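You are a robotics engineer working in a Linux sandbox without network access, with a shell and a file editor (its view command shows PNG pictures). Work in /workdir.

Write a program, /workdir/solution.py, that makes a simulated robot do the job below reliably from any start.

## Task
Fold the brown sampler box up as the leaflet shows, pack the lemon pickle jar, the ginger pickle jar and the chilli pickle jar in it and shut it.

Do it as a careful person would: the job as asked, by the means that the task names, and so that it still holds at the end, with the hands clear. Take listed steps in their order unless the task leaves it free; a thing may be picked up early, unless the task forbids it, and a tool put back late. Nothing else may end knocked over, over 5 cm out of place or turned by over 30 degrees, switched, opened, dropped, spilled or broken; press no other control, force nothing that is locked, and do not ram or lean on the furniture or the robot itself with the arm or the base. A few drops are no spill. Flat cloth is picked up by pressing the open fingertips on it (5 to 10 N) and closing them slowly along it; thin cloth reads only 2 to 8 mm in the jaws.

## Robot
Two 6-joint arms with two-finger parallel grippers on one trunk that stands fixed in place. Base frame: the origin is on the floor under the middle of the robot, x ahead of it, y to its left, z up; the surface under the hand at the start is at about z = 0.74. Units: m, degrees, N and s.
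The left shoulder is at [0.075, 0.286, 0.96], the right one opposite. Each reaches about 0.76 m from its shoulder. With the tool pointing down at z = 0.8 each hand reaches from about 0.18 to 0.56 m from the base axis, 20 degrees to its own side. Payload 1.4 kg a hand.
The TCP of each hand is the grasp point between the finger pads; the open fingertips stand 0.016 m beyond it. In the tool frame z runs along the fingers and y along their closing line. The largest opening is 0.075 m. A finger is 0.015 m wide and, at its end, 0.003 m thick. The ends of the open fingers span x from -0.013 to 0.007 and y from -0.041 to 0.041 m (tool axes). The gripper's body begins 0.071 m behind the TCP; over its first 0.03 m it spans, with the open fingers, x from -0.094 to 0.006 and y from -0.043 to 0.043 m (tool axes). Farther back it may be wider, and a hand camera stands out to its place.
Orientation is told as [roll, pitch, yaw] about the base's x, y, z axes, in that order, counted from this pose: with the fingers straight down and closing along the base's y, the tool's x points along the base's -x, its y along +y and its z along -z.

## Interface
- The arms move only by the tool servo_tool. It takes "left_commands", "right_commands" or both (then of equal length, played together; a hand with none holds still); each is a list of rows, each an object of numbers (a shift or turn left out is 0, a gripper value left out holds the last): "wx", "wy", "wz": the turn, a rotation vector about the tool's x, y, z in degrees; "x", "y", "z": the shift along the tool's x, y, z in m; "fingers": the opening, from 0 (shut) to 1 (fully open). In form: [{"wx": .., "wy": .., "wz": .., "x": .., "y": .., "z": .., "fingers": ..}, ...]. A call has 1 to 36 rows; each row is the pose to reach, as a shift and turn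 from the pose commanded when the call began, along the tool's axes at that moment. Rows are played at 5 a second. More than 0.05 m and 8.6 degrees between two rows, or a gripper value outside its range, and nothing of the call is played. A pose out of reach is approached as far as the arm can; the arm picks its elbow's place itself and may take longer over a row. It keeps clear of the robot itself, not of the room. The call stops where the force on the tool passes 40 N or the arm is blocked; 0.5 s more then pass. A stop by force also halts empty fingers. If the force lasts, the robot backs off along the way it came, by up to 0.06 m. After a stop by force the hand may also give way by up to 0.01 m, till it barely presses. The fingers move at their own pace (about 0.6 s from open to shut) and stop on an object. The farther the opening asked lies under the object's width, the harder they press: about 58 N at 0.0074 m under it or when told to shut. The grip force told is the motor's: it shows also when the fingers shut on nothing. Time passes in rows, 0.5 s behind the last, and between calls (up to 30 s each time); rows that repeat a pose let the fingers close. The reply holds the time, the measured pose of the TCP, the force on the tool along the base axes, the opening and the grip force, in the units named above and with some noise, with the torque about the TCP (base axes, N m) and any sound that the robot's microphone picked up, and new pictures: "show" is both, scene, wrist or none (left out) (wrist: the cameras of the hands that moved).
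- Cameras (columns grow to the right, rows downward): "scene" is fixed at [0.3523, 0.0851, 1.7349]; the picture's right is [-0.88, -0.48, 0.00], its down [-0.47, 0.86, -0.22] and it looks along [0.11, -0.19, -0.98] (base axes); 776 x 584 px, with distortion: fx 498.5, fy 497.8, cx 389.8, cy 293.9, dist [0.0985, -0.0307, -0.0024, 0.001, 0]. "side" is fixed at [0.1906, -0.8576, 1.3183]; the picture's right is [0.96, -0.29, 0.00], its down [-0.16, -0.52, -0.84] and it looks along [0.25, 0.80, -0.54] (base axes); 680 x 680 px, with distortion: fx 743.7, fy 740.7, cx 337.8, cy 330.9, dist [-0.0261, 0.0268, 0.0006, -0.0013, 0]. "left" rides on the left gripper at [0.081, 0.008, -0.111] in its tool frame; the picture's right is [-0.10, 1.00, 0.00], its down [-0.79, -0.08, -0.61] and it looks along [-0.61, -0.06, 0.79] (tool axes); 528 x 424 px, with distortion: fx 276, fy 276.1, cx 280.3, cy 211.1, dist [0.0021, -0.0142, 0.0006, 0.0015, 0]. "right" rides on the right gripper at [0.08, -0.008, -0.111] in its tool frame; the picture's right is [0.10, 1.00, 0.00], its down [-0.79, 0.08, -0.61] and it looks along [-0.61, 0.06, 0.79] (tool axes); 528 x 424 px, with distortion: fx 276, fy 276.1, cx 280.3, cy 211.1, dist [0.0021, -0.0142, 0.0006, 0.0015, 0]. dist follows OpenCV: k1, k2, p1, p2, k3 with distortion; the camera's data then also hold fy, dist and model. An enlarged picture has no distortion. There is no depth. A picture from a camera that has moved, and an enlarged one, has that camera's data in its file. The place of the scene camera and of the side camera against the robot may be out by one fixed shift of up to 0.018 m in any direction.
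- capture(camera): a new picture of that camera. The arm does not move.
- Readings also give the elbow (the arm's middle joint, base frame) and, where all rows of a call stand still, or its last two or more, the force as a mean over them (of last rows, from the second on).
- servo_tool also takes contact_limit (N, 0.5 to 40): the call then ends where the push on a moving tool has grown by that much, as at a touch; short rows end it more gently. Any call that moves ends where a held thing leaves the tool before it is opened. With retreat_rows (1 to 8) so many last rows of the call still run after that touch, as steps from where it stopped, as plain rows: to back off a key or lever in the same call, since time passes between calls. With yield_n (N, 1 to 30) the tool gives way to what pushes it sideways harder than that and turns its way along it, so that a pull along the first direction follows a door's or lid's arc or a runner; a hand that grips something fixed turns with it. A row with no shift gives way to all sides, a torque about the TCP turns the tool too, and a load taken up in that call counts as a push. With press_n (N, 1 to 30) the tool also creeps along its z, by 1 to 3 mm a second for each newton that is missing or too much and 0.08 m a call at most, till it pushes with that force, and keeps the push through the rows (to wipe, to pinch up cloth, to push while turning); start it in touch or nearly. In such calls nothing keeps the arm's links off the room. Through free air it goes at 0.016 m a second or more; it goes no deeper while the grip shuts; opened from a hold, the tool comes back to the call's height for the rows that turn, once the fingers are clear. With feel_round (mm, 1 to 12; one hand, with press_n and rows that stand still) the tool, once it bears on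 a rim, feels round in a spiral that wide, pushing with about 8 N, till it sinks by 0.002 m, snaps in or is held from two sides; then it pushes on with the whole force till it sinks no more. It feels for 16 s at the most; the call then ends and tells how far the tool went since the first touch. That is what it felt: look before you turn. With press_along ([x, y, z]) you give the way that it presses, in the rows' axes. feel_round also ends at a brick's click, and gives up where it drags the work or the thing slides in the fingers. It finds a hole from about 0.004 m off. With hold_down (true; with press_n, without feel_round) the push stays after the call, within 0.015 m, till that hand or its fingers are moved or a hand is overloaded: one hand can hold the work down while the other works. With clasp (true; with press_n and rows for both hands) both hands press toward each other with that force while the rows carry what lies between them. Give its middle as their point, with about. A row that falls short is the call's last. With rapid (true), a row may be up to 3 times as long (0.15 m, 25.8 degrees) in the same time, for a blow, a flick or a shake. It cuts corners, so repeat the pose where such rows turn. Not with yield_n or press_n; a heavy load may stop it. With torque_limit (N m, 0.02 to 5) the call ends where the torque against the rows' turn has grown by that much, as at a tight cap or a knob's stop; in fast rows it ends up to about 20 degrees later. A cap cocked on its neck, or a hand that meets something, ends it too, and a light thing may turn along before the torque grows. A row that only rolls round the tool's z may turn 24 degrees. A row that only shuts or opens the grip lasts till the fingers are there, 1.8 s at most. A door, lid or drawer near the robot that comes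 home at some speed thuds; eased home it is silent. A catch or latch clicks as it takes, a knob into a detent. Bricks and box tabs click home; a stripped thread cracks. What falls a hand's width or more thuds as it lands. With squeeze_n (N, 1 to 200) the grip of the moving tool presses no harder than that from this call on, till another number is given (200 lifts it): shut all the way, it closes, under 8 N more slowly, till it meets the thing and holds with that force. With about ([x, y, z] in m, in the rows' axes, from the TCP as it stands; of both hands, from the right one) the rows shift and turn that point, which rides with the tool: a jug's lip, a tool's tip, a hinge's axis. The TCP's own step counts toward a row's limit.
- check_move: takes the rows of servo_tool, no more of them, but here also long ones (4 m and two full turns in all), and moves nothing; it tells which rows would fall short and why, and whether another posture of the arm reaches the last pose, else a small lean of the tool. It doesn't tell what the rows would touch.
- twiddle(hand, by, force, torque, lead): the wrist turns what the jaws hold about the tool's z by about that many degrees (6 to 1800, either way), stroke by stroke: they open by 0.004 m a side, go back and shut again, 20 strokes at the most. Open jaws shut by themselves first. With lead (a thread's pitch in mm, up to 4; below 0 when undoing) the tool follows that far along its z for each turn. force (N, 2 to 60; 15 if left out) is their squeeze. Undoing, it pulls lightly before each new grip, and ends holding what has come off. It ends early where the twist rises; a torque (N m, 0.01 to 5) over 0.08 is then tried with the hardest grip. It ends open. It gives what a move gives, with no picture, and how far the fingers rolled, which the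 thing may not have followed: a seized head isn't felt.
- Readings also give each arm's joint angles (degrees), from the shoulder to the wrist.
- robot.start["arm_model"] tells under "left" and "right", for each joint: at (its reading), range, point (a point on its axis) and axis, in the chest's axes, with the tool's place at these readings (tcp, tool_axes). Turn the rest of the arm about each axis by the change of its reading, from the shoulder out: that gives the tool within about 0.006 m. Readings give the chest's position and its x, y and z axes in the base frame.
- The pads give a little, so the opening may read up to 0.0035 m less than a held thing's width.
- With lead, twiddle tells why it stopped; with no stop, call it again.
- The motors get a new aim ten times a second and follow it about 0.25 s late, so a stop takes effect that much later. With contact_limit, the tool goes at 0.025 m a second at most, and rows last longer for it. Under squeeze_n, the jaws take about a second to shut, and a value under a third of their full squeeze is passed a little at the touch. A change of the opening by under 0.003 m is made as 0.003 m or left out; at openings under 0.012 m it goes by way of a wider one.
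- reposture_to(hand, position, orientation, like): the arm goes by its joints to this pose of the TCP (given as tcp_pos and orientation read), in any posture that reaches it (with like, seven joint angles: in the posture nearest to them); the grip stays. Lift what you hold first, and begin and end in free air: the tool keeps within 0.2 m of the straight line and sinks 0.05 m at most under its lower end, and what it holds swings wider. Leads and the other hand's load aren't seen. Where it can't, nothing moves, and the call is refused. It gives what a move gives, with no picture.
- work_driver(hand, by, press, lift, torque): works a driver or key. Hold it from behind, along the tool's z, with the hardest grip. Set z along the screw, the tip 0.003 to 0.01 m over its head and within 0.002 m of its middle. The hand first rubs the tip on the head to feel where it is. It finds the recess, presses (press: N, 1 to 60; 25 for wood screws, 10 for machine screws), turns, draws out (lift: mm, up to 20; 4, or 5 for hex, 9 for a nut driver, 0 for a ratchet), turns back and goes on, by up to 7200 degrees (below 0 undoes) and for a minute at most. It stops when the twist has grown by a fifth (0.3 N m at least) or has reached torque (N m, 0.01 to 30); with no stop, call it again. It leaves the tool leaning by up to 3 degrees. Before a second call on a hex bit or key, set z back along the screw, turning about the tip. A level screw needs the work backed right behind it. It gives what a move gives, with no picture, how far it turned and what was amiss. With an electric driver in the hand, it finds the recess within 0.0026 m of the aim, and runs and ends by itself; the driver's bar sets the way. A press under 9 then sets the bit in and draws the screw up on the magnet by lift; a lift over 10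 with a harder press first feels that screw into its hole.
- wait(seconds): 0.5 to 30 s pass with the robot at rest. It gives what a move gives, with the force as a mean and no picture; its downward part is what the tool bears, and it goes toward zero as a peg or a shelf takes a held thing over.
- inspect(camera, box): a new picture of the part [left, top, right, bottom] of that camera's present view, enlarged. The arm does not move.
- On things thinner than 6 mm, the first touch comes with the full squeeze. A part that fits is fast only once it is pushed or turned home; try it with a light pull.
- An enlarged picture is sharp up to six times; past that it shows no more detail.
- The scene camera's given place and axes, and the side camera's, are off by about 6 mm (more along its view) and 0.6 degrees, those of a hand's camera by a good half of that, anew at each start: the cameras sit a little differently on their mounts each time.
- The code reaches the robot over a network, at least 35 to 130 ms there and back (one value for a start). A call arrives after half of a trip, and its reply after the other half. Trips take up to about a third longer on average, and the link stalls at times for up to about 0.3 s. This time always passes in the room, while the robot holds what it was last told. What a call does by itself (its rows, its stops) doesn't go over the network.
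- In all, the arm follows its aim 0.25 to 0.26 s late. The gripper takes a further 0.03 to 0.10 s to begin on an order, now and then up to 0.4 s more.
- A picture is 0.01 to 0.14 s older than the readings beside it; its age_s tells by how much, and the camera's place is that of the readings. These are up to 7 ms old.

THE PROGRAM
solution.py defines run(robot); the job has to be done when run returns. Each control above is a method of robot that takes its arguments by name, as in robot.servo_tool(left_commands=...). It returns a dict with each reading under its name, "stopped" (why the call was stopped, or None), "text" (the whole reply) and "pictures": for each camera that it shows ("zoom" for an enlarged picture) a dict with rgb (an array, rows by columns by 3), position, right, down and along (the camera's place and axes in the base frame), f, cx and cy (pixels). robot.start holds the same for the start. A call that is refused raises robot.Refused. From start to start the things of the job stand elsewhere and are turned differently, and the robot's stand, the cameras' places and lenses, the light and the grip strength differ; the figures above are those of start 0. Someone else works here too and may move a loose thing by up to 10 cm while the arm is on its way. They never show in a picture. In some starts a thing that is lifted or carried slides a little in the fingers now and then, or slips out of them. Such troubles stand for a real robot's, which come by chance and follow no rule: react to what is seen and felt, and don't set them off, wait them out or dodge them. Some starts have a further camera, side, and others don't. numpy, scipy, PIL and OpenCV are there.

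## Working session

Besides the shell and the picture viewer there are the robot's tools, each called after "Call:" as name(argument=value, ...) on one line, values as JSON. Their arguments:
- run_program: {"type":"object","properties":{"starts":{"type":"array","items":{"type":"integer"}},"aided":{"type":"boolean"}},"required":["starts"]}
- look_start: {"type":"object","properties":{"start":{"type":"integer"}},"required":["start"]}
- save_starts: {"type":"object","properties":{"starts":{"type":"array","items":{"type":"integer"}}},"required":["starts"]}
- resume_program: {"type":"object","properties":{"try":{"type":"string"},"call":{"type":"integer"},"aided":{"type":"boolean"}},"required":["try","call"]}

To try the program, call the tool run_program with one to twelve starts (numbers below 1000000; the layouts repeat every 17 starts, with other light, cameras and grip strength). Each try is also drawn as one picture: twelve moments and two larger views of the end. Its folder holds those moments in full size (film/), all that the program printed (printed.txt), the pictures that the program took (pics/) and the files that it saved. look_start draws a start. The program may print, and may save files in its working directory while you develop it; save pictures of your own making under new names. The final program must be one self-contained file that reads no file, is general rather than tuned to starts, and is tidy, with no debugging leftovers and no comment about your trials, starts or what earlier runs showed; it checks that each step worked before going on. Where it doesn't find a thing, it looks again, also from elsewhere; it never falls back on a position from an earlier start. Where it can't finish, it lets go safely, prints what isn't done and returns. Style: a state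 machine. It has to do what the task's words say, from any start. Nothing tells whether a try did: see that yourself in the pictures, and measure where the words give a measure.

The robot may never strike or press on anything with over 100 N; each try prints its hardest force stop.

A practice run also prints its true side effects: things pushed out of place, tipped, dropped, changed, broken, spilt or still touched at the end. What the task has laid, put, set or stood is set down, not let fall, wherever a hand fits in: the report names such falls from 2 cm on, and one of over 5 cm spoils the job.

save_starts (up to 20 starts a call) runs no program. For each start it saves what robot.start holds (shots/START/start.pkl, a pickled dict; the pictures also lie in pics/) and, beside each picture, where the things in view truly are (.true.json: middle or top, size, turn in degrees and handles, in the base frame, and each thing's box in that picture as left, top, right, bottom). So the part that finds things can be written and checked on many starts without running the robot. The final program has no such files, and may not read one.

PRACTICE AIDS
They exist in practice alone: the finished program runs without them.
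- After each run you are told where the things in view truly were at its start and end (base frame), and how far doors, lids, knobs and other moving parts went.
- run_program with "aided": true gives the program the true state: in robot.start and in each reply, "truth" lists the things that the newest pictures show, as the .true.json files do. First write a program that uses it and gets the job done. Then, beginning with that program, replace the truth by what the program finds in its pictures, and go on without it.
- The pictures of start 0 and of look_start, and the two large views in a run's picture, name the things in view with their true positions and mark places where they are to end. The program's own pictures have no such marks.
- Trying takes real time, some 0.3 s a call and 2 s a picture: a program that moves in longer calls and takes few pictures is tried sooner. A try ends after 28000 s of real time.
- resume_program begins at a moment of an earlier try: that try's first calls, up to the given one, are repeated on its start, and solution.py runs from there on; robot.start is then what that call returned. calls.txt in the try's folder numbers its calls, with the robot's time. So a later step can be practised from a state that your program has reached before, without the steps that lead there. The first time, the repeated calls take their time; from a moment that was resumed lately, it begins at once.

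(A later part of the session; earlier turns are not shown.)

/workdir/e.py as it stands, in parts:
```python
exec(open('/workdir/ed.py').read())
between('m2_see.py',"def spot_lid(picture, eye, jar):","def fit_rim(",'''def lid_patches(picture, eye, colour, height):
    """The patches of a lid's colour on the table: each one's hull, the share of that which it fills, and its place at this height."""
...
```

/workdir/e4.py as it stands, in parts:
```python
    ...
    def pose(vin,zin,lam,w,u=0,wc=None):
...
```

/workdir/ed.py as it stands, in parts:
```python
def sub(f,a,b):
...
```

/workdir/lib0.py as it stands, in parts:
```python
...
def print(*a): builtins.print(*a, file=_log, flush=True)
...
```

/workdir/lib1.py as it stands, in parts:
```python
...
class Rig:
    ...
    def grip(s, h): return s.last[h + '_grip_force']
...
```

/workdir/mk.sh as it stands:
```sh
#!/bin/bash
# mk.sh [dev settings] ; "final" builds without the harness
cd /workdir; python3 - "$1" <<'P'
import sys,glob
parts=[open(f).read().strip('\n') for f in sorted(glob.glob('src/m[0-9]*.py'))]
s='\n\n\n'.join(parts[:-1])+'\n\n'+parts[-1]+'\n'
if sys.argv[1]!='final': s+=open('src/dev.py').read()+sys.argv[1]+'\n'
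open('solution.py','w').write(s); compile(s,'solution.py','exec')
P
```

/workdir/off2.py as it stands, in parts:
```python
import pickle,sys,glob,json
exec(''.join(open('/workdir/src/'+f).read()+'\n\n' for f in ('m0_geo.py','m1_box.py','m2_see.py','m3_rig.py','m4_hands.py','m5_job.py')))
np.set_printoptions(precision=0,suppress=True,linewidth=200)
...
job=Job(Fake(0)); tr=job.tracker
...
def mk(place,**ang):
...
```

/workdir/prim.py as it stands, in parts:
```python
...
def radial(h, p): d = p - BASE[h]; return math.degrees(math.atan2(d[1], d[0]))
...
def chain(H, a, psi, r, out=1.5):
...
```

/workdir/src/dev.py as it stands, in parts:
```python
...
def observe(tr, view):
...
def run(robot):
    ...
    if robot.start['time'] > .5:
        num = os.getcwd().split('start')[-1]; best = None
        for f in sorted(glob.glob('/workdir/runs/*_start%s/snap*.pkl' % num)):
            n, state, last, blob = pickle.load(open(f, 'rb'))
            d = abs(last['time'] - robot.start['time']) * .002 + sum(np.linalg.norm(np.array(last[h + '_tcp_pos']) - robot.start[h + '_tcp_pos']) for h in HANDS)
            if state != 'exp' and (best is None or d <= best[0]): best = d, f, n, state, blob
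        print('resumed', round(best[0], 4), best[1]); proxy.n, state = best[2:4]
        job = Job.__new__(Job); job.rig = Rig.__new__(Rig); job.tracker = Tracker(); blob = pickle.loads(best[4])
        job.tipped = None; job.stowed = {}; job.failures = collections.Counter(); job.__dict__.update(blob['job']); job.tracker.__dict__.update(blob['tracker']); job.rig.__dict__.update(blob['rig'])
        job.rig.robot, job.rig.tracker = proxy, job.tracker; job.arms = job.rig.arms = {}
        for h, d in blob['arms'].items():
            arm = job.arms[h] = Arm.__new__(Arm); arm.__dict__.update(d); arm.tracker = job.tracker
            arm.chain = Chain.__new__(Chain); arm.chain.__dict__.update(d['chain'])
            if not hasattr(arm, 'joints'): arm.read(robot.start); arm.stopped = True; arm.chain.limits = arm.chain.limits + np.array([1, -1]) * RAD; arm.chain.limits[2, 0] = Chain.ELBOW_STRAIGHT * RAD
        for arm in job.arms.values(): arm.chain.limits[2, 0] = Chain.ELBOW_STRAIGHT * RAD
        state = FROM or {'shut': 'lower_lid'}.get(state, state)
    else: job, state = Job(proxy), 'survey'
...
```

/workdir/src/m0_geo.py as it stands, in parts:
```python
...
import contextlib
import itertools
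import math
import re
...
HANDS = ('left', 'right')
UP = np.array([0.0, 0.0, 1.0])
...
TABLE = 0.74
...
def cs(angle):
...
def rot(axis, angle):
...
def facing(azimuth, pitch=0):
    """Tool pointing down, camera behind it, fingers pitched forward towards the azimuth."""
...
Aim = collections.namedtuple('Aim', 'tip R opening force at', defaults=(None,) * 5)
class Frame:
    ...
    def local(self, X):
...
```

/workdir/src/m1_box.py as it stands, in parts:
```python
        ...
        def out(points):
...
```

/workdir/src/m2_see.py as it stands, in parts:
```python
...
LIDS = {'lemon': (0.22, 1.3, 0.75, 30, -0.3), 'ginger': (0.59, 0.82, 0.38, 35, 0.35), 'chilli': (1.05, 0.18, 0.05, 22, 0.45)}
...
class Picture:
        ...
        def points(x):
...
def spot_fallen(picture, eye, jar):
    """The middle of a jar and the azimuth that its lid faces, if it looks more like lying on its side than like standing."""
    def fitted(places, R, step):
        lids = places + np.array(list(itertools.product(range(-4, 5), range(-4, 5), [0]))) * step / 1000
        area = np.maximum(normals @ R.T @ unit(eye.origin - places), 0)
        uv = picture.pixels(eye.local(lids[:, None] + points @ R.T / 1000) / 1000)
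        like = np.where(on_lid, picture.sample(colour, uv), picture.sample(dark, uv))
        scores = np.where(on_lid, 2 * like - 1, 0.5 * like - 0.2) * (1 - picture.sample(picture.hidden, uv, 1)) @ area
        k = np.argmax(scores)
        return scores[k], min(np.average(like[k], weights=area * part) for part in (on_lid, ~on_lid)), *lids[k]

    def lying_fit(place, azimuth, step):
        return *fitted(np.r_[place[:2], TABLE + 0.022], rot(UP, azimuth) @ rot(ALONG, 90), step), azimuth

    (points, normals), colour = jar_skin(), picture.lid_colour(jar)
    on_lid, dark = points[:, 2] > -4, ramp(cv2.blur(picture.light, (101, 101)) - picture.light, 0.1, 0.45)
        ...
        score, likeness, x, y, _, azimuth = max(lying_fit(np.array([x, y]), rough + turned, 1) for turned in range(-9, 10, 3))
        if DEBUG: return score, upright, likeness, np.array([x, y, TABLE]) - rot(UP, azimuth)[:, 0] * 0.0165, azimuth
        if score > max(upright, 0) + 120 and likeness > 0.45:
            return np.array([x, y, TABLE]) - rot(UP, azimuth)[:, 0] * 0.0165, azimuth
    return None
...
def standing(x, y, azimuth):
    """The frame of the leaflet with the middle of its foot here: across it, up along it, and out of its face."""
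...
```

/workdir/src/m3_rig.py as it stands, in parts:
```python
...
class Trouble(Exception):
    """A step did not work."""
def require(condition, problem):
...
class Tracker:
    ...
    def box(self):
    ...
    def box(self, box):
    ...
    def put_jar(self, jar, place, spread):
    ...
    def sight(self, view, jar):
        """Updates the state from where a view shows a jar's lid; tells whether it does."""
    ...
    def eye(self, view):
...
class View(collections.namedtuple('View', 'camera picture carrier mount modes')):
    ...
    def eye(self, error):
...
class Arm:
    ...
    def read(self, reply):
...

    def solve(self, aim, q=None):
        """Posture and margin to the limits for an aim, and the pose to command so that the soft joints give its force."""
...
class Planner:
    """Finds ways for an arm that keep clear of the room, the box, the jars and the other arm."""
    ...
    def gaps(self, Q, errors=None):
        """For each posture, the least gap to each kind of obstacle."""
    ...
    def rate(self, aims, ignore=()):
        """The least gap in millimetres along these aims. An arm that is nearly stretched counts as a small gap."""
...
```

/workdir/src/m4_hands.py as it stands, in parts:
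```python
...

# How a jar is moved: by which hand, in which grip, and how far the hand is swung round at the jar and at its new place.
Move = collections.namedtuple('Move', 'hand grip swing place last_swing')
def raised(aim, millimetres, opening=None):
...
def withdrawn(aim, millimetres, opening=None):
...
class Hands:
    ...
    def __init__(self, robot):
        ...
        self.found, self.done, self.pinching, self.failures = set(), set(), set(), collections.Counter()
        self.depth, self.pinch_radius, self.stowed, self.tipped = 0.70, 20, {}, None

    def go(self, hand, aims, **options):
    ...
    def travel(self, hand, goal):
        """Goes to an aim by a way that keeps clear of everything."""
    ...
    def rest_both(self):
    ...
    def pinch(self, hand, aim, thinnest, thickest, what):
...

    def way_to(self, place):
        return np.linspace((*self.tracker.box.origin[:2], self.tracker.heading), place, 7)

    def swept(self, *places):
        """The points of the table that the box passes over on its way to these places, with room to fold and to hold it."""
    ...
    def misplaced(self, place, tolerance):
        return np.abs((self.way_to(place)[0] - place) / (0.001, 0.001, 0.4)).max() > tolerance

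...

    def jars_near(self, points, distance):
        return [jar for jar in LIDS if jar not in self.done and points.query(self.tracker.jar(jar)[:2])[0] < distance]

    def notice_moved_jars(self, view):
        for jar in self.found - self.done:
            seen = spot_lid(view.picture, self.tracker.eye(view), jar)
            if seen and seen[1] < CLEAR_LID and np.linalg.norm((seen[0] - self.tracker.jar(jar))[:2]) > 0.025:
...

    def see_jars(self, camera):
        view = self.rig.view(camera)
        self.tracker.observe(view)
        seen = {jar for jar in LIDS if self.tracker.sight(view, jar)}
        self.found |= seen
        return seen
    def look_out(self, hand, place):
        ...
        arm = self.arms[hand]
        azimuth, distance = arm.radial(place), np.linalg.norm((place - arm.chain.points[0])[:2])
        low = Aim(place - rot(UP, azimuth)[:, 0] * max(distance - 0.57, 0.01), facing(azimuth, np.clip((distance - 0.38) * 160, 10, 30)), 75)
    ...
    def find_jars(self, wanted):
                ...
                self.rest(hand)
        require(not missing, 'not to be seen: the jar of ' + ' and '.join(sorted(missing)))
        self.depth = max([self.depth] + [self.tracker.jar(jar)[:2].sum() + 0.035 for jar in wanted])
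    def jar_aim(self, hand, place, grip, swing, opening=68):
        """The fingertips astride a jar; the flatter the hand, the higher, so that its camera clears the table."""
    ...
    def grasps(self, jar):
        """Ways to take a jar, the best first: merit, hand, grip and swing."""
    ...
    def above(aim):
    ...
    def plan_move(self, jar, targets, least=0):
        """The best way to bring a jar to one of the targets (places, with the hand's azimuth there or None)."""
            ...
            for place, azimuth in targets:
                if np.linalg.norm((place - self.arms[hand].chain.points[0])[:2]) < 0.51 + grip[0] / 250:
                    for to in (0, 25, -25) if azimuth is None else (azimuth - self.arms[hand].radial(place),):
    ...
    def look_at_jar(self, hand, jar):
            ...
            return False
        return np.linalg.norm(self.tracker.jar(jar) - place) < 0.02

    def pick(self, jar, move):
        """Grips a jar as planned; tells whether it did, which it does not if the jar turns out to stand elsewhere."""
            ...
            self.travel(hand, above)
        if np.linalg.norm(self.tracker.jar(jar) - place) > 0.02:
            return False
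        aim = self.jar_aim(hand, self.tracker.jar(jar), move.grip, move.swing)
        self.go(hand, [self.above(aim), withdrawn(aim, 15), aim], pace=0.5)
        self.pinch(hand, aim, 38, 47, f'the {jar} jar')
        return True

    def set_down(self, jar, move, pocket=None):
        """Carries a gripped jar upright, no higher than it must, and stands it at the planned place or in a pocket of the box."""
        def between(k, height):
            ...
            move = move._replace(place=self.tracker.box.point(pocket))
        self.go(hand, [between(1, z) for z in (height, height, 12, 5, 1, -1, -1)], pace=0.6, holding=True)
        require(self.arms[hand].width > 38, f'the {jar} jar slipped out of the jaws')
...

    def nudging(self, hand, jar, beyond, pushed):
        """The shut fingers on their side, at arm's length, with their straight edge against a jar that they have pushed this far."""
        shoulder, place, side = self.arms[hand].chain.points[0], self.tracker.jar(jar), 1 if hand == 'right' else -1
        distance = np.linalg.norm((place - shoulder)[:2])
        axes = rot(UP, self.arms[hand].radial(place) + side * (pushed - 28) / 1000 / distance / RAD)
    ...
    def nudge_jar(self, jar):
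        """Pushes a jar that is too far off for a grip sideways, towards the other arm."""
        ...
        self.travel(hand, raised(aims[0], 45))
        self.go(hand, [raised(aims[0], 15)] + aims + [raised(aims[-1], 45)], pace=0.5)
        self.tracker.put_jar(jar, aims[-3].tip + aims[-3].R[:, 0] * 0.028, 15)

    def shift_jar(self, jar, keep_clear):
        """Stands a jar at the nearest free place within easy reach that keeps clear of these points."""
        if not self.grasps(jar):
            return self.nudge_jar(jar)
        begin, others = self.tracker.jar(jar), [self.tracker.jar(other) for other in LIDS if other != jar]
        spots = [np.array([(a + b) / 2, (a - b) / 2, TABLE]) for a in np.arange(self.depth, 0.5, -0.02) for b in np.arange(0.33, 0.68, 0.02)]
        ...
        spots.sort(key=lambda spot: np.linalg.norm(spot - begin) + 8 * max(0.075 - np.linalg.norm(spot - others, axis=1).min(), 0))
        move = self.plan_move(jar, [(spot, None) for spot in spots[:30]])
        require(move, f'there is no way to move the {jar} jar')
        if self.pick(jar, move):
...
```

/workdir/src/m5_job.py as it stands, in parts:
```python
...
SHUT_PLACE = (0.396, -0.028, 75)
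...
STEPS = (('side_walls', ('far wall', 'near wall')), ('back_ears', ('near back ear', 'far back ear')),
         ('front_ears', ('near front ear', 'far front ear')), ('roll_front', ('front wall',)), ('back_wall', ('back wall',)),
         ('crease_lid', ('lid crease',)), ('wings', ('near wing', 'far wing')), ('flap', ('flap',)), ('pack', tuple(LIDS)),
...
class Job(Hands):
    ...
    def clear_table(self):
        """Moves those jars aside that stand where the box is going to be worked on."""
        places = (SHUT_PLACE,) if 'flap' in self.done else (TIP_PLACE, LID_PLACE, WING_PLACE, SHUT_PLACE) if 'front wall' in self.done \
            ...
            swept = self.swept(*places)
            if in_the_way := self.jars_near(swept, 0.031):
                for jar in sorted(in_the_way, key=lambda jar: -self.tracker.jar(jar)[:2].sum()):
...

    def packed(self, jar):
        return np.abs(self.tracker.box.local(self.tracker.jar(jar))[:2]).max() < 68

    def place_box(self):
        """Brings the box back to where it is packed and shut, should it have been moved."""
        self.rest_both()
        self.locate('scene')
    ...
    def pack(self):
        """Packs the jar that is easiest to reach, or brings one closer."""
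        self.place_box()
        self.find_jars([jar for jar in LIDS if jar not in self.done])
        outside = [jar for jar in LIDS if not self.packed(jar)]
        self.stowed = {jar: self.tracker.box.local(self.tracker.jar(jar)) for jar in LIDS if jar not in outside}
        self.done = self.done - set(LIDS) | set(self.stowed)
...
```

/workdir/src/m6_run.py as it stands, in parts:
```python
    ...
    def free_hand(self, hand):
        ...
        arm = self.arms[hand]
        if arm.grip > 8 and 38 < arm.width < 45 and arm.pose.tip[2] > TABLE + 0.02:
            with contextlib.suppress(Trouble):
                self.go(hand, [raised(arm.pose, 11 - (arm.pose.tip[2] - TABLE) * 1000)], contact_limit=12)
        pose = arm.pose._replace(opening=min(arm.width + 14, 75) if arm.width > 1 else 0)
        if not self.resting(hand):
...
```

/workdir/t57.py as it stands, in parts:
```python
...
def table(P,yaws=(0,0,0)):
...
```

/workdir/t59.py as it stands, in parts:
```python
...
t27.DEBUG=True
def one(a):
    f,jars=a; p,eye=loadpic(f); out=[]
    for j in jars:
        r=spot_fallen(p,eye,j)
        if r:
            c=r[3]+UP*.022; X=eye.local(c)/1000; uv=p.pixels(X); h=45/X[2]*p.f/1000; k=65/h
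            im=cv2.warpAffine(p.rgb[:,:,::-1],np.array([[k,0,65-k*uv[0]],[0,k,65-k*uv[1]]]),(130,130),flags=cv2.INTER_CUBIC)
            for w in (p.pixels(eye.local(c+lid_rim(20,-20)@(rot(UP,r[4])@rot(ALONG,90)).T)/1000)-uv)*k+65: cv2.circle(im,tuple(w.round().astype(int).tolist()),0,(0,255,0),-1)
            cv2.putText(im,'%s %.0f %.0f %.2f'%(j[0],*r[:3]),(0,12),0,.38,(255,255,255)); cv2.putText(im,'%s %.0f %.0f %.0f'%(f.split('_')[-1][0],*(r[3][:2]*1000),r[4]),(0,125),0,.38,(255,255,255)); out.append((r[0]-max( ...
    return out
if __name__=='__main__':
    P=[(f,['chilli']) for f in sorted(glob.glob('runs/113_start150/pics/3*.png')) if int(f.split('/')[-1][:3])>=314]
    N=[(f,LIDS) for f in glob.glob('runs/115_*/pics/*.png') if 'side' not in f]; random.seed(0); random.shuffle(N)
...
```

```bash
cd /workdir; cat > e1.py <<'E'
exec(open('/workdir/ed.py').read())
sub('m2_see.py','''        if DEBUG: return score, upright, likeness, np.array([x, y, TABLE]) - rot(UP, azimuth)[:, 0] * 0.0165, azimuth
        if score > max(upright, 0) + 120 and likeness > 0.45:
''','''        if score > 250 and upright < -200 and likeness > 0.55:
''')
sub('m2_see.py','''if it looks more like lying on its side than like standing."""''','''if it plainly lies on its side; otherwise None."""''')
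sub('m4_hands.py','''        self.depth, self.pinch_radius, self.stowed, self.tipped = 0.70, 20, {}, None
''','''        self.depth, self.pinch_radius, self.tipped, self.picked = 0.70, 20, None, None
        self.stowed, self.fallen, self.upset = {}, {}, set()
''')
sub('m4_hands.py','''    def jars_near(self, points, distance):
        return [jar for jar in LIDS if jar not in self.done and points.query(self.tracker.jar(jar)[:2])[0] < distance]
''','''    def packed(self, jar):
        return np.abs(self.tracker.box.local(self.tracker.jar(jar))[:2]).max() < 68

    def jars_near(self, points, distance):
        return [jar for jar in LIDS if not self.packed(jar) and points.query(self.tracker.jar(jar)[:2])[0] < distance]
''')
sub('m5_job.py','''    def packed(self, jar):
        return np.abs(self.tracker.box.local(self.tracker.jar(jar))[:2]).max() < 68

''','')
sub('m4_hands.py','''        for jar in self.found - self.done:
            seen''','''        for jar in self.found - self.done - self.upset:
            seen''')
sub('m4_hands.py','''        view = self.rig.view(camera)
        self.tracker.observe(view)
        seen = {jar for jar in LIDS if self.tracker.sight(view, jar)}
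''','''        """Tells the jars that a camera shows. Those that may have been upset are also looked for on their sides."""
        view = self.rig.view(camera)
        self.tracker.observe(view)
        for jar in self.upset - set(self.fallen):
            self.sight_fallen(view, jar)
        seen = {jar for jar in LIDS if jar in self.fallen or self.tracker.sight(view, jar)}
''')
sub('m4_hands.py','''    def see_jars(self, camera):
''','''    def sight_fallen(self, view, jar):
        if lies := spot_fallen(view.picture, self.tracker.eye(view), jar):
            self.tracker.put_jar(jar, lies[0], 5)
            self.fallen[jar] = lies[1]

    def see_jars(self, camera):
''')
sub('m4_hands.py','''        require(not missing, 'not to be seen''','''        self.upset |= missing
        require(not missing, 'not to be seen''')
sub('m4_hands.py','''        return np.linalg.norm(self.tracker.jar(jar) - place) < 0.02
''','''        return np.linalg.norm(self.tracker.jar(jar) - place) < 0.02 and jar not in self.fallen
''')
sub('m4_hands.py','''        if np.linalg.norm(self.tracker.jar(jar) - place) > 0.02:
            return False
        aim = self.jar_aim(hand, self.tracker.jar(jar), move.grip, move.swing)
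        self.go(hand, [self.above(aim), withdrawn(aim, 15), aim], pace=0.5)
        self.pinch(hand, aim, 38, 47, f'the {jar} jar')
        return True
''','''        if np.linalg.norm(self.tracker.jar(jar) - place) > 0.02 or jar in self.fallen:
            return False
        self.grip_jar(hand, jar, self.jar_aim(hand, self.tracker.jar(jar), move.grip, move.swing))
        return True

    def grip_jar(self, hand, jar, aim):
        self.upset.add(jar)
        self.picked = aim.tip, aim.R
        self.go(hand, [self.above(aim), withdrawn(aim, 15), aim], pace=0.5)
        self.pinch(hand, aim, 38, 47, f'the {jar} jar')

    def release_jar(self, hand, jar, aim, place):
        """Lowers a jar until it stands, lets it go and looks at it."""
        self.go(hand, [raised(aim, z) for z in (12, 5, 1, -1, -1)], pace=0.6, holding=True)
        require(self.arms[hand].width > 38, f'the {jar} jar slipped out of the jaws')
        self.tracker.put_jar(jar, place, 4)
        aim = aim._replace(opening=54)
        self.go(hand, [aim] * 3 + [raised(aim, 25), raised(withdrawn(aim, 15), 70)])
        self.see_jars(hand)
        self.upset -= {jar} - set(self.fallen)
''')
between('m4_hands.py','''        self.go(hand, [between(1, z) for z in (height, height, 12''','''    def nudging(''','''            self.go(hand, [between(1, height)] * 2, pace=0.6, holding=True)
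        self.release_jar(hand, jar, between(1, 0), move.place)

    def plan_righting(self, jar, azimuth, spots):
        """A hand, and its aims from a grip across a fallen jar to a spot where the jar is so near upright that it stands."""
        def holding(x, y, z, swing, pitch):
            R = facing(self.arms[hand].radial(np.array([x, y, z])) + swing, pitch)
            return Aim(np.array([x, y, z]) + R[:, 2] * 0.008, R, 0)

        begin = self.tracker.jar(jar) + rot(UP, azimuth) @ (0.005, 0, 0.022)
        for pitches, hand, flip in itertools.product(RIGHTING, HANDS, (0, 1)):
            (c, s), swing = cs(90 - pitches[1] + pitches[0]), (azimuth + 180 * flip - self.arms[hand].radial(begin) + 180) % 360 - 180
            first, planner = np.r_[begin, swing, pitches[flip]], self.planner(hand, 56, jar)
            if self.planner(hand, 68, jar).rate([self.above(holding(*first)), holding(*first)], ignore=('arm', 'elbow')) > -2:
                loaded = self.planner(hand, 46, jar, 0.03)
                for height, spot, to in itertools.product((25, 80), spots, (0, 45, -45, 80, -80)):
                    last = np.r_[spot + UP * (25 * c + 22 * s) / 1000, to, pitches[1 - flip]]
                    if planner.rate([holding(*last), raised(holding(*last), 70)], ignore=('arm',)) > 0:
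                        aims = [raised(holding(*at), height) for at in np.linspace(first, last, 12)]
                        if loaded.rate(aims, ignore=('arm', 'elbow')) > 3:
                            return hand, [holding(*first)] + aims + [holding(*last)], spot
        raise Trouble(f'there is no way to stand the {jar} jar up')

    def stand_jar(self, jar, spots):
        """Takes a fallen jar, turns it upright in the air and stands it at one of these spots."""
        self.rest_both()
        self.sight_fallen(self.rig.view('scene', self.tracker.jar(jar), 0.12), jar)
        hand, (grip, *aims, last), spot = self.plan_righting(jar, self.fallen.pop(jar), spots)
        self.travel(hand, self.above(grip)._replace(opening=68))
        self.grip_jar(hand, jar, grip._replace(opening=68))
        self.go(hand, aims, pace=0.5, holding=True)
        self.release_jar(hand, jar, last, spot)

''')
sub('m4_hands.py','''        self.go(hand, [raised(aims[0], 15)] + aims''','''        self.upset.add(jar)
        self.go(hand, [raised(aims[0], 15)] + aims''')
sub('m4_hands.py','''        if not self.grasps(jar):
            return self.nudge_jar(jar)
''','''        if jar not in self.fallen and not self.grasps(jar):
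            return self.nudge_jar(jar)
''')
sub('m4_hands.py','''        move = self.plan_move(jar, [(spot, None) for spot in spots[:30]])
''','''        if jar in self.fallen:
            return self.stand_jar(jar, spots[:24:2])
        move = self.plan_move(jar, [(spot, None) for spot in spots[:30]])
''')
sub('m4_hands.py','''# How a jar is moved:''','''# The hand's pitches between which a fallen jar is turned up, the fullest turn first.
RIGHTING = ((-35, 55), (-20, 55), (-30, 45), (-7, 55), (-17, 45), (-27, 35))

# How a jar is moved:''')
sub('m5_job.py','''        """Moves those jars aside that stand where the box is going to be worked on."""''','''        """Stands fallen jars up, and moves those aside that stand where the box is going to be worked on."""''')
sub('m5_job.py','''            if in_the_way := self.jars_near(swept, 0.031):''','''            if in_the_way := list(self.fallen) or self.jars_near(swept, 0.031):''')
sub('m5_job.py','''        """Packs the jar that is easiest to reach, or brings one closer."""''','''        """Packs the jar that is easiest to reach, or brings one closer. One that has dropped into the box is set anew."""''')
sub('m5_job.py','''        outside = [jar for jar in LIDS if not self.packed(jar)]
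''','''        if self.fallen:
            return self.clear_table
        outside = [jar for jar in LIDS if not self.packed(jar) or jar in self.upset and self.grasps(jar)]
''')
sub('m6_run.py','''        if arm.grip > 8 and 38 < arm.width < 45 and arm.pose.tip[2] > TABLE + 0.02:
            with contextlib.suppress(Trouble):
                self.go(hand, [raised(arm.pose, 11 - (arm.pose.tip[2] - TABLE) * 1000)], contact_limit=12)
''','''        if self.picked and arm.grip > 30 and 38 < arm.width < 47 and np.linalg.norm(arm.pose.tip - self.picked[0]) > 0.01:
            home = Aim(*self.picked)
            with contextlib.suppress(Trouble):
                self.go(hand, [raised(arm.pose, 68 + (home.tip - arm.pose.tip)[2] * 1000)] + [raised(home, z) for z in (68, 12, 5, 1, -1)], pace=0.5)
''')
sub('dev.py',"job.tipped = None; job.stowed = {};","job.tipped = job.picked = None; job.stowed = {}; job.fallen = {}; job.upset = set();")
E
python3 e1.py; cat ed.py; grep -n "def set_down" -A22 src/m4_hands.py; python3 rs.py 113_start150 | tail -8
```

```text
def sub(f,a,b):
    f='/workdir/src/'+f; s=open(f).read(); assert s.count(a)==1,(f,a,s.count(a)); open(f,'w').write(s.replace(a,b))
def between(f,a,b,new):
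    f='/workdir/src/'+f; s=open(f).read(); assert s.count(a)==1,(f,a,s.count(a)); i=s.index(a); j=len(s) if b is None else s.index(b,i+1); open(f,'w').write(s[:i]+new+s[j:])
358:    def set_down(self, jar, move, pocket=None):
359-        """Carries a gripped jar upright, no higher than it must, and stands it at the planned place or in a pocket of the box."""
360-        def between(k, height):
361-            swing = move.swing + (move.last_swing - move.swing) * k
362-            return raised(self.jar_aim(hand, begin + (move.place - begin) * k, move.grip, swing, 0), height)
363-
364-        hand, begin, shares = move.hand, self.tracker.jar(jar), np.linspace(0, 1, 15)
365-        planner, aims, height = self.planner(hand, 46, jar, 0.024), [], 15
366-        for k, then in zip(shares, shares[1:]):
367-            height = next((h for h in (15, 54) if h >= height and planner.rate([between(then, h)], ignore=('table', 'wall', 'elbow')) > 11), 68)
368-            aims += [between(k, height)]
369-        self.go(hand, aims + [between(1, height)], pace=0.5, holding=True)
370-        if pocket:
371-            self.tracker.loosen(1)
372-            self.locate('scene', hand)
373-            move = move._replace(place=self.tracker.box.point(pocket))
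374-            self.go(hand, [between(1, height)] * 2, pace=0.6, holding=True)
375-        self.release_jar(hand, jar, between(1, 0), move.place)
376-
377-    def plan_righting(self, jar, azimuth, spots):
378-        """A hand, and its aims from a grip across a fallen jar to a spot where the jar is so near upright that it stands."""
379-        def holding(x, y, z, swing, pitch):
380-            R = facing(self.arms[hand].radial(np.array([x, y, z])) + swing, pitch)
flap log 241 t 560.2 tool [239]
pack log 257 t 602.1 tool [257]
recover log 271 t 621.1 tool [268]
clear_table log 285 t 666.1 tool [285]
recover log 301 t 694.1 tool [298]
clear_table log 311 t 733.4 tool [311]
recover log 327 t 767.9 tool [324]
clear_table log 336 t 803.6 tool [336, 337]
```

```bash
cd /workdir; cat > t60.py <<'E'
from off2 import *
import time
mk(SHUT_PLACE,near_wall=89,far_wall=89,front=89,top=77,inner=102,near_front_ear=90,far_front_ear=90,near_back_ear=90,far_back_ear=90,back=25,lid=35,flap=66,near_wing=90,far_wing=90)
job.done={'front wall','flap'}; tr.leaflet=(.6,-.4,-45); job.depth=.72
for j,p in zip(LIDS,((.6,-.05),(.3,-.3),(.3,-.3))): tr.put_jar(j,p,1)
job.found=set(LIDS)
def stand(jar,spots):
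    t=time.time()
    try:
        h,aims,spot=job.plan_righting(jar,job.fallen[jar],spots); p=lambda a:round(math.degrees(math.atan2(a.R[2,0]*-1,-a.R[2,2])))
        return '%s%d>%d h%.0f'%(h[0],p(aims[0]),p(aims[-1]),(aims[1].tip-aims[0].tip)[2]*1000)+('(%.0fs)'%(time.time()-t) if time.time()-t>3 else '')
    except Trouble: return 'NO(%.0fs)'%(time.time()-t)
job.stand_jar=stand
for place in ((.532,.045),(.57,-.12),(.62,.02),(.40,-.02),(.42,.0),(.66,-.0)):
    tr.put_jar('chilli',place,1); out=[]
    for az in range(0,360,30):
        job.fallen={'chilli':az}; out.append(job.shift_jar('chilli',job.swept(SHUT_PLACE)))
    print(place,' | '.join(out),flush=True)
E
timeout 550 python3 t60.py
```

```text
(0.532, 0.045) NO(1s) | NO(1s) | NO(1s) | l-7>55 h25 | NO(1s) | NO(1s) | NO(7s) | NO(34s) | NO(0s) | NO(0s) | NO(1s) | NO(1s)
(0.57, -0.12) NO(1s) | NO(1s) | NO(1s) | NO(1s) | NO(0s) | NO(32s) | NO(4s) | NO(1s) | NO(17s) | NO(30s) | NO(1s) | NO(1s)
(0.62, 0.02) NO(1s) | NO(1s) | NO(1s) | NO(1s) | NO(11s) | NO(9s) | NO(3s) | NO(3s) | NO(8s) | NO(0s) | NO(0s) | NO(0s)
(0.4, -0.02) r-7>55 h80 | l-7>55 h80 | l55>-20 h80 | l55>-20 h80 | r-7>55 h80 | l55>-20 h80(3s) | l55>-20 h80(5s) | l-7>55 h80(6s) | l-7>55 h80 | NO(2s) | r-7>55 h80(9s) | r-7>55 h80
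(0.42, 0.0) NO(0s) | NO(0s) | l35>-27 h80 | l35>-27 h80 | NO(0s) | NO(0s) | l55>-20 h80(3s) | l-7>55 h80 | l-20>55 h80 | NO(4s) | NO(5s) | r-7>55 h80
(0.66, -0.0) NO(1s) | NO(1s) | NO(1s) | NO(0s) | NO(0s) | NO(7s) | NO(0s) | NO(9s) | NO(7s) | NO(0s) | NO(0s) | NO(0s)
```

```bash
cd /workdir; cat > t61.py <<'E'
from off2 import *
mk(SHUT_PLACE,near_wall=89,far_wall=89,front=89,top=77,inner=102,near_front_ear=90,far_front_ear=90,near_back_ear=90,far_back_ear=90,back=25,lid=35,flap=66,near_wing=90,far_wing=90)
job.done={'front wall','flap'}; tr.leaflet=(.6,-.4,-45); job.depth=.72
def why(h,p,sw,pitch):
    R=facing(job.arms[h].radial(p)+sw,pitch); a=Aim(p+R[:,2]*.008,R,60); P=Planner(job.rig,h,[],job.depth,60)
    q,m,_=job.arms[h].solve(a)
    if m<0: return '.'
    q2,m,_=job.arms[h].solve(job.above(a),q)
    if m<0: return ','
    g={k:v.min() for k,v in P.gaps(np.array([q,q2])).items() if k!='arm'}; k=min(g,key=g.get)
    return '#' if g[k]>-.002 else k[0]
PL=((.532,.045),(.57,-.12),(.62,.02),(.48,.13),(.52,-.14))
print('swing -120..120 step 20; places',PL)
for h in HANDS:
    for pitch in (55,45,35,25,15,5,-7,-20,-35):
        print(h[0],'%3d'%pitch,'  '.join(''.join(why(h,np.array([*p,.762]),sw,pitch) for sw in range(-120,121,20)) for p in PL))
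E
timeout 550 python3 t61.py
```

```text
swing -120..120 step 20; places ((0.532, 0.045), (0.57, -0.12), (0.62, 0.02), (0.48, 0.13), (0.52, -0.14))
l  55 ..,wccccc#,..  ....#c##c....  ....w##cc....  ..ww####c##..  ....cc##c....
l  45 ..,ccccc##,..  .....c##.....  ....w##cc....  ..ww####c##..  ....c####....
l  35 ..wcccc####..  .............  .....###.....  .www########.  ......#......
l  25 ..,cccc###,..  .............  .............  .ww#########.  .............
l  15 ..,ccc####,..  .............  .............  .w##########.  .............
l   5 .,.........,.  .............  .............  #############  .............
l  -7 #,.........,#  .............  .............  #####,,,wwww#  .............
l -20 cc.........ww  .............  .............  ccc,.....,www  .............
l -35 c,.........,w  .............  .............  cc,.......,ww  .............
r  55 ...cc#cccc...  ...##ccc##...  ....ccc##....  ...##c##c#...  ..c##cccc##..
r  45 ...cc##ccc...  ..,##ccc##,..  ....c#c##....  ...##c##c#...  ..####ccc##..
r  35 ...,####c,...  ..,###cc##,..  .............  ....#####....  .,####cc###,.
r  25 ....####c....  ..,###c###,..  .............  .............  .######c####.
r  15 .............  ...,#####,...  .............  .............  .######c####.
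r   5 .............  .............  .............  .............  ,######c####,
r  -7 .............  #,.........,#  .............  .............  ###,.....,###
r -20 c...........c  #,.........,#  .............  .............  ###.......ccc
r -35 c...........c  #...........c  .............  c...........#  ##.........cc
```

```bash
cd /workdir; cat > e1.py <<'E'
exec(open('/workdir/ed.py').read())
between('m4_hands.py','''    def plan_righting(''','''    def nudging(''','''    def plan_righting(self, jar, lid_azimuth, spots):
        """Plans to turn a fallen jar so nearly upright that it stands, or else to lay it where that can be done.
        Gives the hand, its aims from the grip to the release, the jar's place there, and its lid's azimuth if it still lies."""
        def holding(hand, x, y, swing, pitch, height=22):
            R = facing(self.arms[hand].radial(np.array([x, y, 0])) + swing, pitch)
            return Aim(np.array([x, y, TABLE + height / 1000]) + R[:, 2] * 0.008, R, 0)

        @functools.cache
        def fits(hand, *at):
            return planners[hand].rate([holding(hand, *at), self.above(holding(hand, *at))], ignore=('arm', 'elbow')) > -1

        def ways(hand, x, y, azimuth, pitch, last_pitch):
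            swing = round((azimuth - self.arms[hand].radial(np.array([x, y, 0])) + 180) % 360 - 180)
            if fits(hand, x, y, swing, pitch):
                ends = ((*spot[:2], to, last_pitch) for spot in spots for to in (0, 30, -30, 60, -60, 90, -90, 115, -115))
                yield from (((x, y, swing, pitch), end) for end in itertools.islice((end for end in ends if fits(hand, *end)), 30))

        def turns(x, y, azimuth):
            for pitches, hand, flip in itertools.product(RIGHTING, HANDS, (0, 1)):
                c, s = cs(90 - pitches[1] + pitches[0])
                for first, last in ways(hand, x, y, azimuth + 180 * flip, pitches[flip], pitches[1 - flip]):
                    yield hand, (*first, 22), (*last, 20 * c + 22 * s), None

        def shifts(x, y, azimuth):
            for pitch, hand, offset in itertools.product((25, 35, 45, 55), HANDS, (0, 180, 90, -90)):
                for first, last in ways(hand, x, y, azimuth + offset, pitch, pitch):
                    after = self.arms[hand].radial(np.r_[last[:2], 0]) + last[2] - offset
                    if any(turns(*last[:2], after)):
                        yield hand, (*first, 22), (*last, 22), after

        planners, lies = {hand: self.planner(hand, 62, jar) for hand in HANDS}, (*self.tracker.jar(jar)[:2], lid_azimuth)
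        for hand, first, last, after in itertools.chain(itertools.islice(turns(*lies), 40), shifts(*lies)):
            course = [holding(hand, *at) for at in np.linspace(first, last, 12)]
            for height in (25, 75):
                aims = [raised(aim, height) for aim in course]
                if self.planner(hand, 46, jar, 0.03).rate(aims, ignore=('arm', 'elbow')) > 2:
                    return hand, [course[0], *aims, course[-1]], last[:2], after
        raise Trouble(f'there is no way to stand the {jar} jar up')

    def stand_jar(self, jar):
        """Takes a fallen jar, turns it upright in the air and stands it on the table."""
        self.rest_both()
        self.sight_fallen(self.rig.view('scene', self.tracker.jar(jar), 0.12), jar)
        spots = sorted(self.free_spots(jar, self.swept(self.box_place())), key=self.arms_length)[:48:3]
        hand, (grip, *aims, last), place, after = self.plan_righting(jar, self.fallen.pop(jar), spots)
        self.travel(hand, self.above(grip)._replace(opening=68))
        self.grip_jar(hand, jar, grip._replace(opening=68))
        self.go(hand, aims, pace=0.5, holding=True)
        self.release_jar(hand, jar, last, place, after)

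''')
sub('m4_hands.py','''    def release_jar(self, hand, jar, aim, place):
        """Lowers a jar until it stands, lets it go and looks at it."""''','''    def release_jar(self, hand, jar, aim, place, lid_azimuth=None):
        """Lowers a jar until it stands, or lies with its lid facing this way, lets it go and looks at it."""''')
sub('m4_hands.py','''        self.tracker.put_jar(jar, place, 4)
        aim = aim._replace(opening=54)''','''        self.tracker.put_jar(jar, place, 4)
        if lid_azimuth is not None:
            self.fallen[jar] = lid_azimuth
        aim = aim._replace(opening=54)''')
between('m4_hands.py','''    def shift_jar(''',None,'''    def arms_length(self, place):
        return min(np.linalg.norm((place - arm.chain.points[0])[:2]) for arm in self.arms.values())

    def elbow_room(self, jar, place):
        return min(np.linalg.norm(place - self.tracker.jar(other)) for other in LIDS if other != jar)

    def free_spots(self, jar, keep_clear):
        """Places on the table within easy reach that keep clear of these points and of the other jars."""
        spots = [np.array([(a + b) / 2, (a - b) / 2, TABLE]) for a in np.arange(self.depth, 0.5, -0.02) for b in np.arange(0.33, 0.68, 0.02)]
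        return [spot for spot in spots if keep_clear.query(spot[:2])[0] > 0.038 and self.elbow_room(jar, spot) > 0.052 and self.arms_length(spot) < 0.645]

    def shift_jar(self, jar, keep_clear):
        """Stands a jar at the nearest free spot."""
        if jar in self.fallen:
            return self.stand_jar(jar)
        if not self.grasps(jar):
            return self.nudge_jar(jar)
        spots = sorted(self.free_spots(jar, keep_clear),
                       key=lambda spot: np.linalg.norm(spot - self.tracker.jar(jar)) + 8 * max(0.075 - self.elbow_room(jar, spot), 0))
        move = self.plan_move(jar, [(spot, None) for spot in spots[:30]])
        require(move, f'there is no way to move the {jar} jar')
        if self.pick(jar, move):
            self.set_down(jar, move)
''')
sub('m4_hands.py','''    def way_to(self, place):
        return np.linspace((*self.tracker.box.origin[:2], self.tracker.heading), place, 7)
''','''    def box_place(self):
        return *self.tracker.box.origin[:2], self.tracker.heading

    def way_to(self, place):
        return np.linspace(self.box_place(), place, 7)
''')
sub('m4_hands.py','np.abs((self.way_to(place)[0] - place) / (0.001','np.abs(np.subtract(self.box_place(), place) / (0.001')
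sub('m4_hands.py','RIGHTING = ((-35, 55), (-20, 55), (-30, 45), (-7, 55), (-17, 45), (-27, 35))','RIGHTING = ((-30, 55), (-17, 55), (-30, 45), (-5, 55), (-17, 45), (-30, 30), (3, 57))')
sub('m0_geo.py','import itertools\n','import functools\nimport itertools\n')
E
python3 e1.py
cat > t60.py <<'E'
from off2 import *
import time, multiprocessing as mp
mk(SHUT_PLACE,near_wall=89,far_wall=89,front=89,top=77,inner=102,near_front_ear=90,far_front_ear=90,near_back_ear=90,far_back_ear=90,back=25,lid=35,flap=66,near_wing=90,far_wing=90)
job.done={'front wall','flap'}; tr.leaflet=(.6,-.4,-45); job.depth=.72
for j,p in zip(LIDS,((.66,-.05),(.3,-.3),(.3,-.3))): tr.put_jar(j,p,1)
job.found=set(LIDS)
def stand(jar,az):
    t=time.time()
    spots = sorted(job.free_spots(jar, job.swept(job.box_place())), key=job.arms_length)[:48:3]
    try:
        h,aims,spot,after=job.plan_righting(jar,az,spots); p=lambda a:round(math.degrees(math.atan2(np.cross(UP,a.R[:,1])@a.R[:,2]*-1,-a.R[2,2])))
        s='%s%d>%d%s'%(h[0],p(aims[0]),p(aims[-1]),'^'*int((aims[1].tip-aims[0].tip)[2]>.05))+('(%.0fs)'%(time.time()-t) if time.time()-t>5 else '')
        if after is not None: tr.put_jar(jar,spot,1); s+='+'+stand(jar,after)
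        return s
    except Trouble: return 'NO(%.0fs)'%(time.time()-t)
def one(place):
    out=[]
    for az in range(0,360,45):
        tr.put_jar('chilli',place,1); out.append(stand('chilli',az))
    return str(place)+' | '.join(out)
for r in mp.Pool(2).imap(one,((.532,.045),(.57,-.12),(.62,.02),(.40,-.02),(.42,.0),(.56,-.03))): print(r,flush=True)
E
timeout 570 python3 t60.py
```

```text
(0.532, 0.045)l25>25^+l-5>55 | l25>25^+l-5>55 | l-17>55^ | l25>25^+l-5>55 | l25>25^+l55>-30 | l45>-17 | l25>25^+l-17>55 | l25>25^+l-17>55
```

```bash
cd /workdir; sed -i 's/def stand(jar,az):/def stand(jar,az,d=0):/; s/if after is not None: tr.put_jar(jar,spot,1); s+=.+.+stand(jar,after)/if after is not None and d<2: tr.put_jar(jar,spot,1); s+="+"+stand(jar,after,d+1)/' t60.py; python3 - <<'E'
s=open('/workdir/t60.py').read()
s=s[:s.index('def one(')]+'''def one(a):
    import signal
    def h(*_): raise TimeoutError
    signal.signal(signal.SIGALRM,h); signal.alarm(25)
    tr.put_jar('chilli',a[0],1)
    try: r=stand('chilli',a[1])
    except TimeoutError: r='TIME'
    signal.alarm(0); return r
PL=((.57,-.12),(.62,.02),(.40,-.02),(.42,.0),(.56,-.03))
R=mp.Pool(2).map(one,[(p,az) for p in PL for az in range(0,360,45)],1)
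for i,p in enumerate(PL): print(p,' | '.join(R[i*8:i*8+8]))
'''
open('/workdir/t60.py','w').write(s)
E
nproc; timeout 570 python3 t60.py
```

```text
2
(0.57, -0.12) TIME | TIME | TIME | TIME | TIME | TIME | TIME | TIME
(0.62, 0.02) l35>35+l-5>55 | l35>35+l-5>55 | l35>35+l-5>55 | l55>-17 | l35>35+l55>-30 | l35>35(13s)+l-17>55 | l35>35+l-17>55 | l35>35+l-5>55
(0.4, -0.02) l-5>55^ | l45>-30^ | l55>-30^ | l45>-30^ | l55>-30^ | l-17>55^ | l-5>55^ | r-5>55^
(0.42, 0.0) l25>25^+l-5>55 | l30>-30^ | l30>-30^ | l25>25^+l-17>55 | l55>-30^ | l-30>55^ | l-5>55^ | r-5>55^
(0.56, -0.03) TIME | TIME | l55>-30 | l55>-30 | l55>-17^(7s) | TIME | TIME | TIME
```

```bash
cd /workdir; cat > e1.py <<'E'
exec(open('/workdir/ed.py').read())
sub('m4_hands.py','''    def plan_righting(self, jar, lid_azimuth, spots):''','''    def plan_righting(self, jar, lid_azimuth):''')
sub('m4_hands.py','''for spot in spots for to in (0, 30,''','''for spot in spots[hand] for to in (0, 30,''')
sub('m4_hands.py','''        for hand, first, last, after in itertools.chain(itertools.islice(turns(*lies), 40), shifts(*lies)):
''','''        free = self.free_spots(jar, self.swept(self.box_place()), 0.3)
        spots = {hand: sorted(free, key=self.arms[hand].distance)[:24:3] for hand in HANDS}
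        for hand, first, last, after in itertools.chain(itertools.islice(turns(*lies), 40), itertools.islice(shifts(*lies), 40)):
''')
sub('m4_hands.py',"if fits(hand, *end)), 30))","if fits(hand, *end)), 12))")
sub('m4_hands.py','''        spots = sorted(self.free_spots(jar, self.swept(self.box_place())), key=self.arms_length)[:48:3]
''','')
sub('m4_hands.py','self.fallen.pop(jar), spots)','self.fallen.pop(jar))')
sub('m4_hands.py','''    def arms_length(self, place):
        return min(np.linalg.norm((place - arm.chain.points[0])[:2]) for arm in self.arms.values())

''','')
between('m4_hands.py','''    def free_spots(''','''    def shift_jar''','''    def free_spots(self, jar, keep_clear, least_depth):
        """Places on the table within easy reach that keep clear of these points and of the other jars."""
        spots = [np.array([(a + b) / 2, (a - b) / 2, TABLE]) for a in np.arange(self.depth, least_depth, -0.02) for b in np.arange(0.33, 0.68, 0.02)]
        return [spot for spot in spots if keep_clear.query(spot[:2])[0] > 0.038 and self.elbow_room(jar, spot) > 0.052
                and min(arm.distance(spot) for arm in self.arms.values()) < 0.645]

''')
sub('m4_hands.py','self.free_spots(jar, keep_clear),','self.free_spots(jar, keep_clear, 0.5),')
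sub('m3_rig.py','''    def solve(self, aim''','''    def distance(self, point):
        return np.linalg.norm((point - self.chain.points[0])[:2])

    def solve(self, aim''')
sub('m4_hands.py','arm.radial(place), np.linalg.norm((place - arm.chain.points[0])[:2])','arm.radial(place), arm.distance(place)')
sub('m4_hands.py','np.linalg.norm((place - self.arms[hand].chain.points[0])[:2]) < 0.51','self.arms[hand].distance(place) < 0.51')
sub('m4_hands.py','distance = np.linalg.norm((place - shoulder)[:2])','distance = self.arms[hand].distance(place)')
E
python3 e1.py; sed -i '/spots = sorted/d; s/plan_righting(jar,az,spots)/plan_righting(jar,az)/; s/PL=((.57,-.12),(.62,.02),(.40,-.02),(.42,.0),(.56,-.03))/PL=((.57,-.12),(.532,.045),(.56,-.03),(.54,-.09))/' t60.py; timeout 570 python3 t60.py
```

```text
(0.57, -0.12) r25>25+r-5>55 | r25>25+r-5>55 | r25>25+r-5>55 | r-17>55 | r30>-30 | r45>-17 | r-30>55 | r25>25+r-5>55
(0.532, 0.045) l25>25^+l-5>55 | l25>25^+l-5>55 | l-17>55^ | l25>25^+l-5>55 | l25>25^+l55>-30 | l45>-17 | l25>25^+r55>-30^ | l25>25^+r55>-30^
(0.56, -0.03) r25>25+r-5>55 | r25>25+r-5>55 | l55>-30 | l55>-30 | r55>-30 | r25>25+r-30>55 | r55>-17^ | r25>25+r-30>55
(0.54, -0.09) r25>25+r-5>55 | r25>25+r-5>55 | l55>-17^ | r55>-30^ | r55>-30 | r25>25+r-30>55 | r-30>55 | r25>25+r-5>55
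```

```bash
cd /workdir; ./mk.sh "WATCH={};RECOVER=2;FROM='recover';STOP='lower_lid'"; cat br.py | head -30
```

```text
import sys,glob,re,time
n=sys.argv[1] if len(sys.argv)>1 else sorted(glob.glob('/workdir/runs/*'))[-1].split('/')[-1][:3]; ctx=int(sys.argv[2]) if len(sys.argv)>2 else 2
AB=dict(survey='su',clear_table='ct',side_walls='',pull_blank='PULL',claw_wall='c',pinch_wall='p',bend_wall='b',back_ears='be',front_ears='fe',roll_front='ro',lock_front='lo',back_wall='bw',crease_lid='cl',wings='wi',flap='fl',pack='pa',lower_lid='ll',tuck_flap='tf',press_lid='pl',inspect='in',recover='REC')
for d in sorted(glob.glob('/workdir/runs/%s_*'%n)):
    try: L=open(d+'/log.txt').read().split('\n')
    except OSError: print(d,'no log'); continue
    st=int(d.split('start')[1]); S=[]
    for l in L:
        m=re.match(r'== (\w+) call (\d+)',l)
        if m and AB.get(m[1],m[1]): S.append(AB.get(m[1],m[1])+(m[2] if m[1] not in('claw_wall','pinch_wall') else ''))
    print('##',d.split('/')[-1],'L%d'%(st%17),' '.join(S),[l for l in L if l.startswith('END')])
    show=set()
    for i,l in enumerate(L):
        if l.startswith('TROUBLE'): show|=set(range(i-ctx,i+2))
        if l.startswith(('   !','Trace','The box','Not done',' File','  File')) and 'heard: click' not in l or 'Error' in l: show.add(i)
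    for i in sorted(show):
        if 0<=i<len(L) and not L[i].startswith('=='): print(L[i][:210])
print(time.strftime('%H:%M'))
```

Call:
resume_program(try="113_start150", call=268, aided=true)

```text
start 150: the program ran to its end; ended at 809 s after 101 calls; force stops 0; side effects: none; picture: runs/116_start150/film.png
truly, at the start (base frame, m): brown sampler box middle [0.38, -0.14, 0.741], turned 120.0 degrees; lemon pickle jar middle [0.677, 0.054, 0.76], turned 36.0 degrees; brown sampler box inside top [0.378, -0.141, 0.743], turned 120.0 degrees; ginger pickle jar middle [0.641, -0.028, 0.76], turned 103.0 degrees; chilli pickle jar middle [0.518, 0.064, 0.76], turned -40.0 degrees; brown sampler box back wall middle [0.283, -0.196, 0.741], turned to -0.0 degrees (shut 90.0, open 0.0); brown sampler box right back ear middle [0.231, -0.103, 0.741], turned to 0.0 degrees (shut 90.0, open 0.0); brown sampler box right front ear middle [0.424, 0.008, 0.741], turned to -0.0 degrees (shut 90.0, open 0.0); brown sampler box right side middle [0.326, -0.048, 0.741], turned to 0.0 degrees (shut 90.0, open 0.0); brown sampler box left back ear middle [0.337, -0.287, 0.741], turned to 0.0 degrees (shut 90.0, open 0.0); brown sampler box lid middle [0.191, -0.249, 0.741], turned to 0.0 degrees (shut 90.0, open 0.0); brown sampler box right lid wing middle [0.141, -0.167, 0.741], turned to 0.0 degrees (shut 90.0, open 0.0); brown sampler box left side middle [0.433, -0.232, 0.741], turned to 0.0 degrees (shut 90.0, open 0.0); brown sampler box left lid wing middle [0.237, -0.333, 0.741], turned to 0.0 degrees (shut 90.0, open 0.0); brown sampler box front wall middle [0.476, -0.084, 0.741], turned to -0.0 degrees (shut 90.0, open 0.0); brown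 sampler box wall top middle [0.5, -0.07, 0.741], turned to -0.0 degrees (shut 90.0, open 0.0)
truly, at the end (base frame, m): brown sampler box middle [0.4, -0.035, 0.741], turned 169.0 degrees; lemon pickle jar middle [0.394, -0.071, 0.763], turned 56.0 degrees; brown sampler box inside top [0.4, -0.036, 0.743], turned 169.0 degrees; ginger pickle jar middle [0.385, -0.004, 0.763], turned 155.0 degrees; chilli pickle jar middle [0.445, -0.02, 0.763], turned 13.0 degrees; brown sampler box lid flap middle [0.359, -0.253, 0.899], turned to 65.8 degrees (shut 90.0, open 0.0); leaflet middle [0.457, -0.458, 0.873], turned -141.0 degrees; brown sampler box right lid wing middle [0.295, -0.188, 0.83], turned to 96.1 degrees (shut 90.0, open 0.0); brown sampler box lid middle [0.366, -0.215, 0.816], turned to 42.5 degrees (shut 90.0, open 0.0); brown sampler box left lid wing middle [0.443, -0.215, 0.83], turned to 94.9 degrees (shut 90.0, open 0.0); brown sampler box right front ear middle [0.363, 0.057, 0.767], turned to 89.6 degrees (shut 90.0, open 0.0); brown sampler box wall top middle [0.415, 0.048, 0.791], turned to 76.9 degrees (shut 90.0, open 0.0); brown sampler box front wall middle [0.416, 0.051, 0.766], turned to 89.6 degrees (shut 90.0, open 0.0); brown sampler box inner wall middle [0.415, 0.044, 0.768], turned to 102.0 degrees (shut 90.0, open 0.0); brown sampler box right side middle [0.319, -0.019, 0.766], turned to 88.7 degrees (shut 90.0, open 0.0); brown sampler box left front ear middle [0.467, 0.038, 0.767], turned to 89.6 degrees (shut 90.0, open 0.0)
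truly, parts that move: brown sampler box back wall turns from 90 (shut) to 0 (open) degrees: -0 at the start, -1.6 to 29 on the way, 11 at the end; brown sampler box right back ear turns from 90 (shut) to 0 (open) degrees: 0 at the start, -19.5 to 105.7 on the way, 88.7 at the end; brown sampler box right front ear turns from 90 (shut) to 0 (open) degrees: -0 at the start, -19.2 to 90.1 on the way, 89.6 at the end; brown sampler box right side turns from 90 (shut) to 0 (open) degrees: 0 at the start, 0 to 144.6 on the way, 88.7 at the end; brown sampler box left back ear turns from 90 (shut) to 0 (open) degrees: 0 at the start, -17.3 to 90.2 on the way, 88.1 at the end; brown sampler box lid turns from 90 (shut) to 0 (open) degrees: 0 at the start, -2.9 to 61.7 on the way, 42.5 at the end; brown sampler box right lid wing turns from 90 (shut) to 0 (open) degrees: 0 at the start, 0 to 172 on the way, 96.1 at the end; brown sampler box left side turns from 90 (shut) to 0 (open) degrees: 0 at the start, 0 to 143.7 on the way, 88.7 at the end
```

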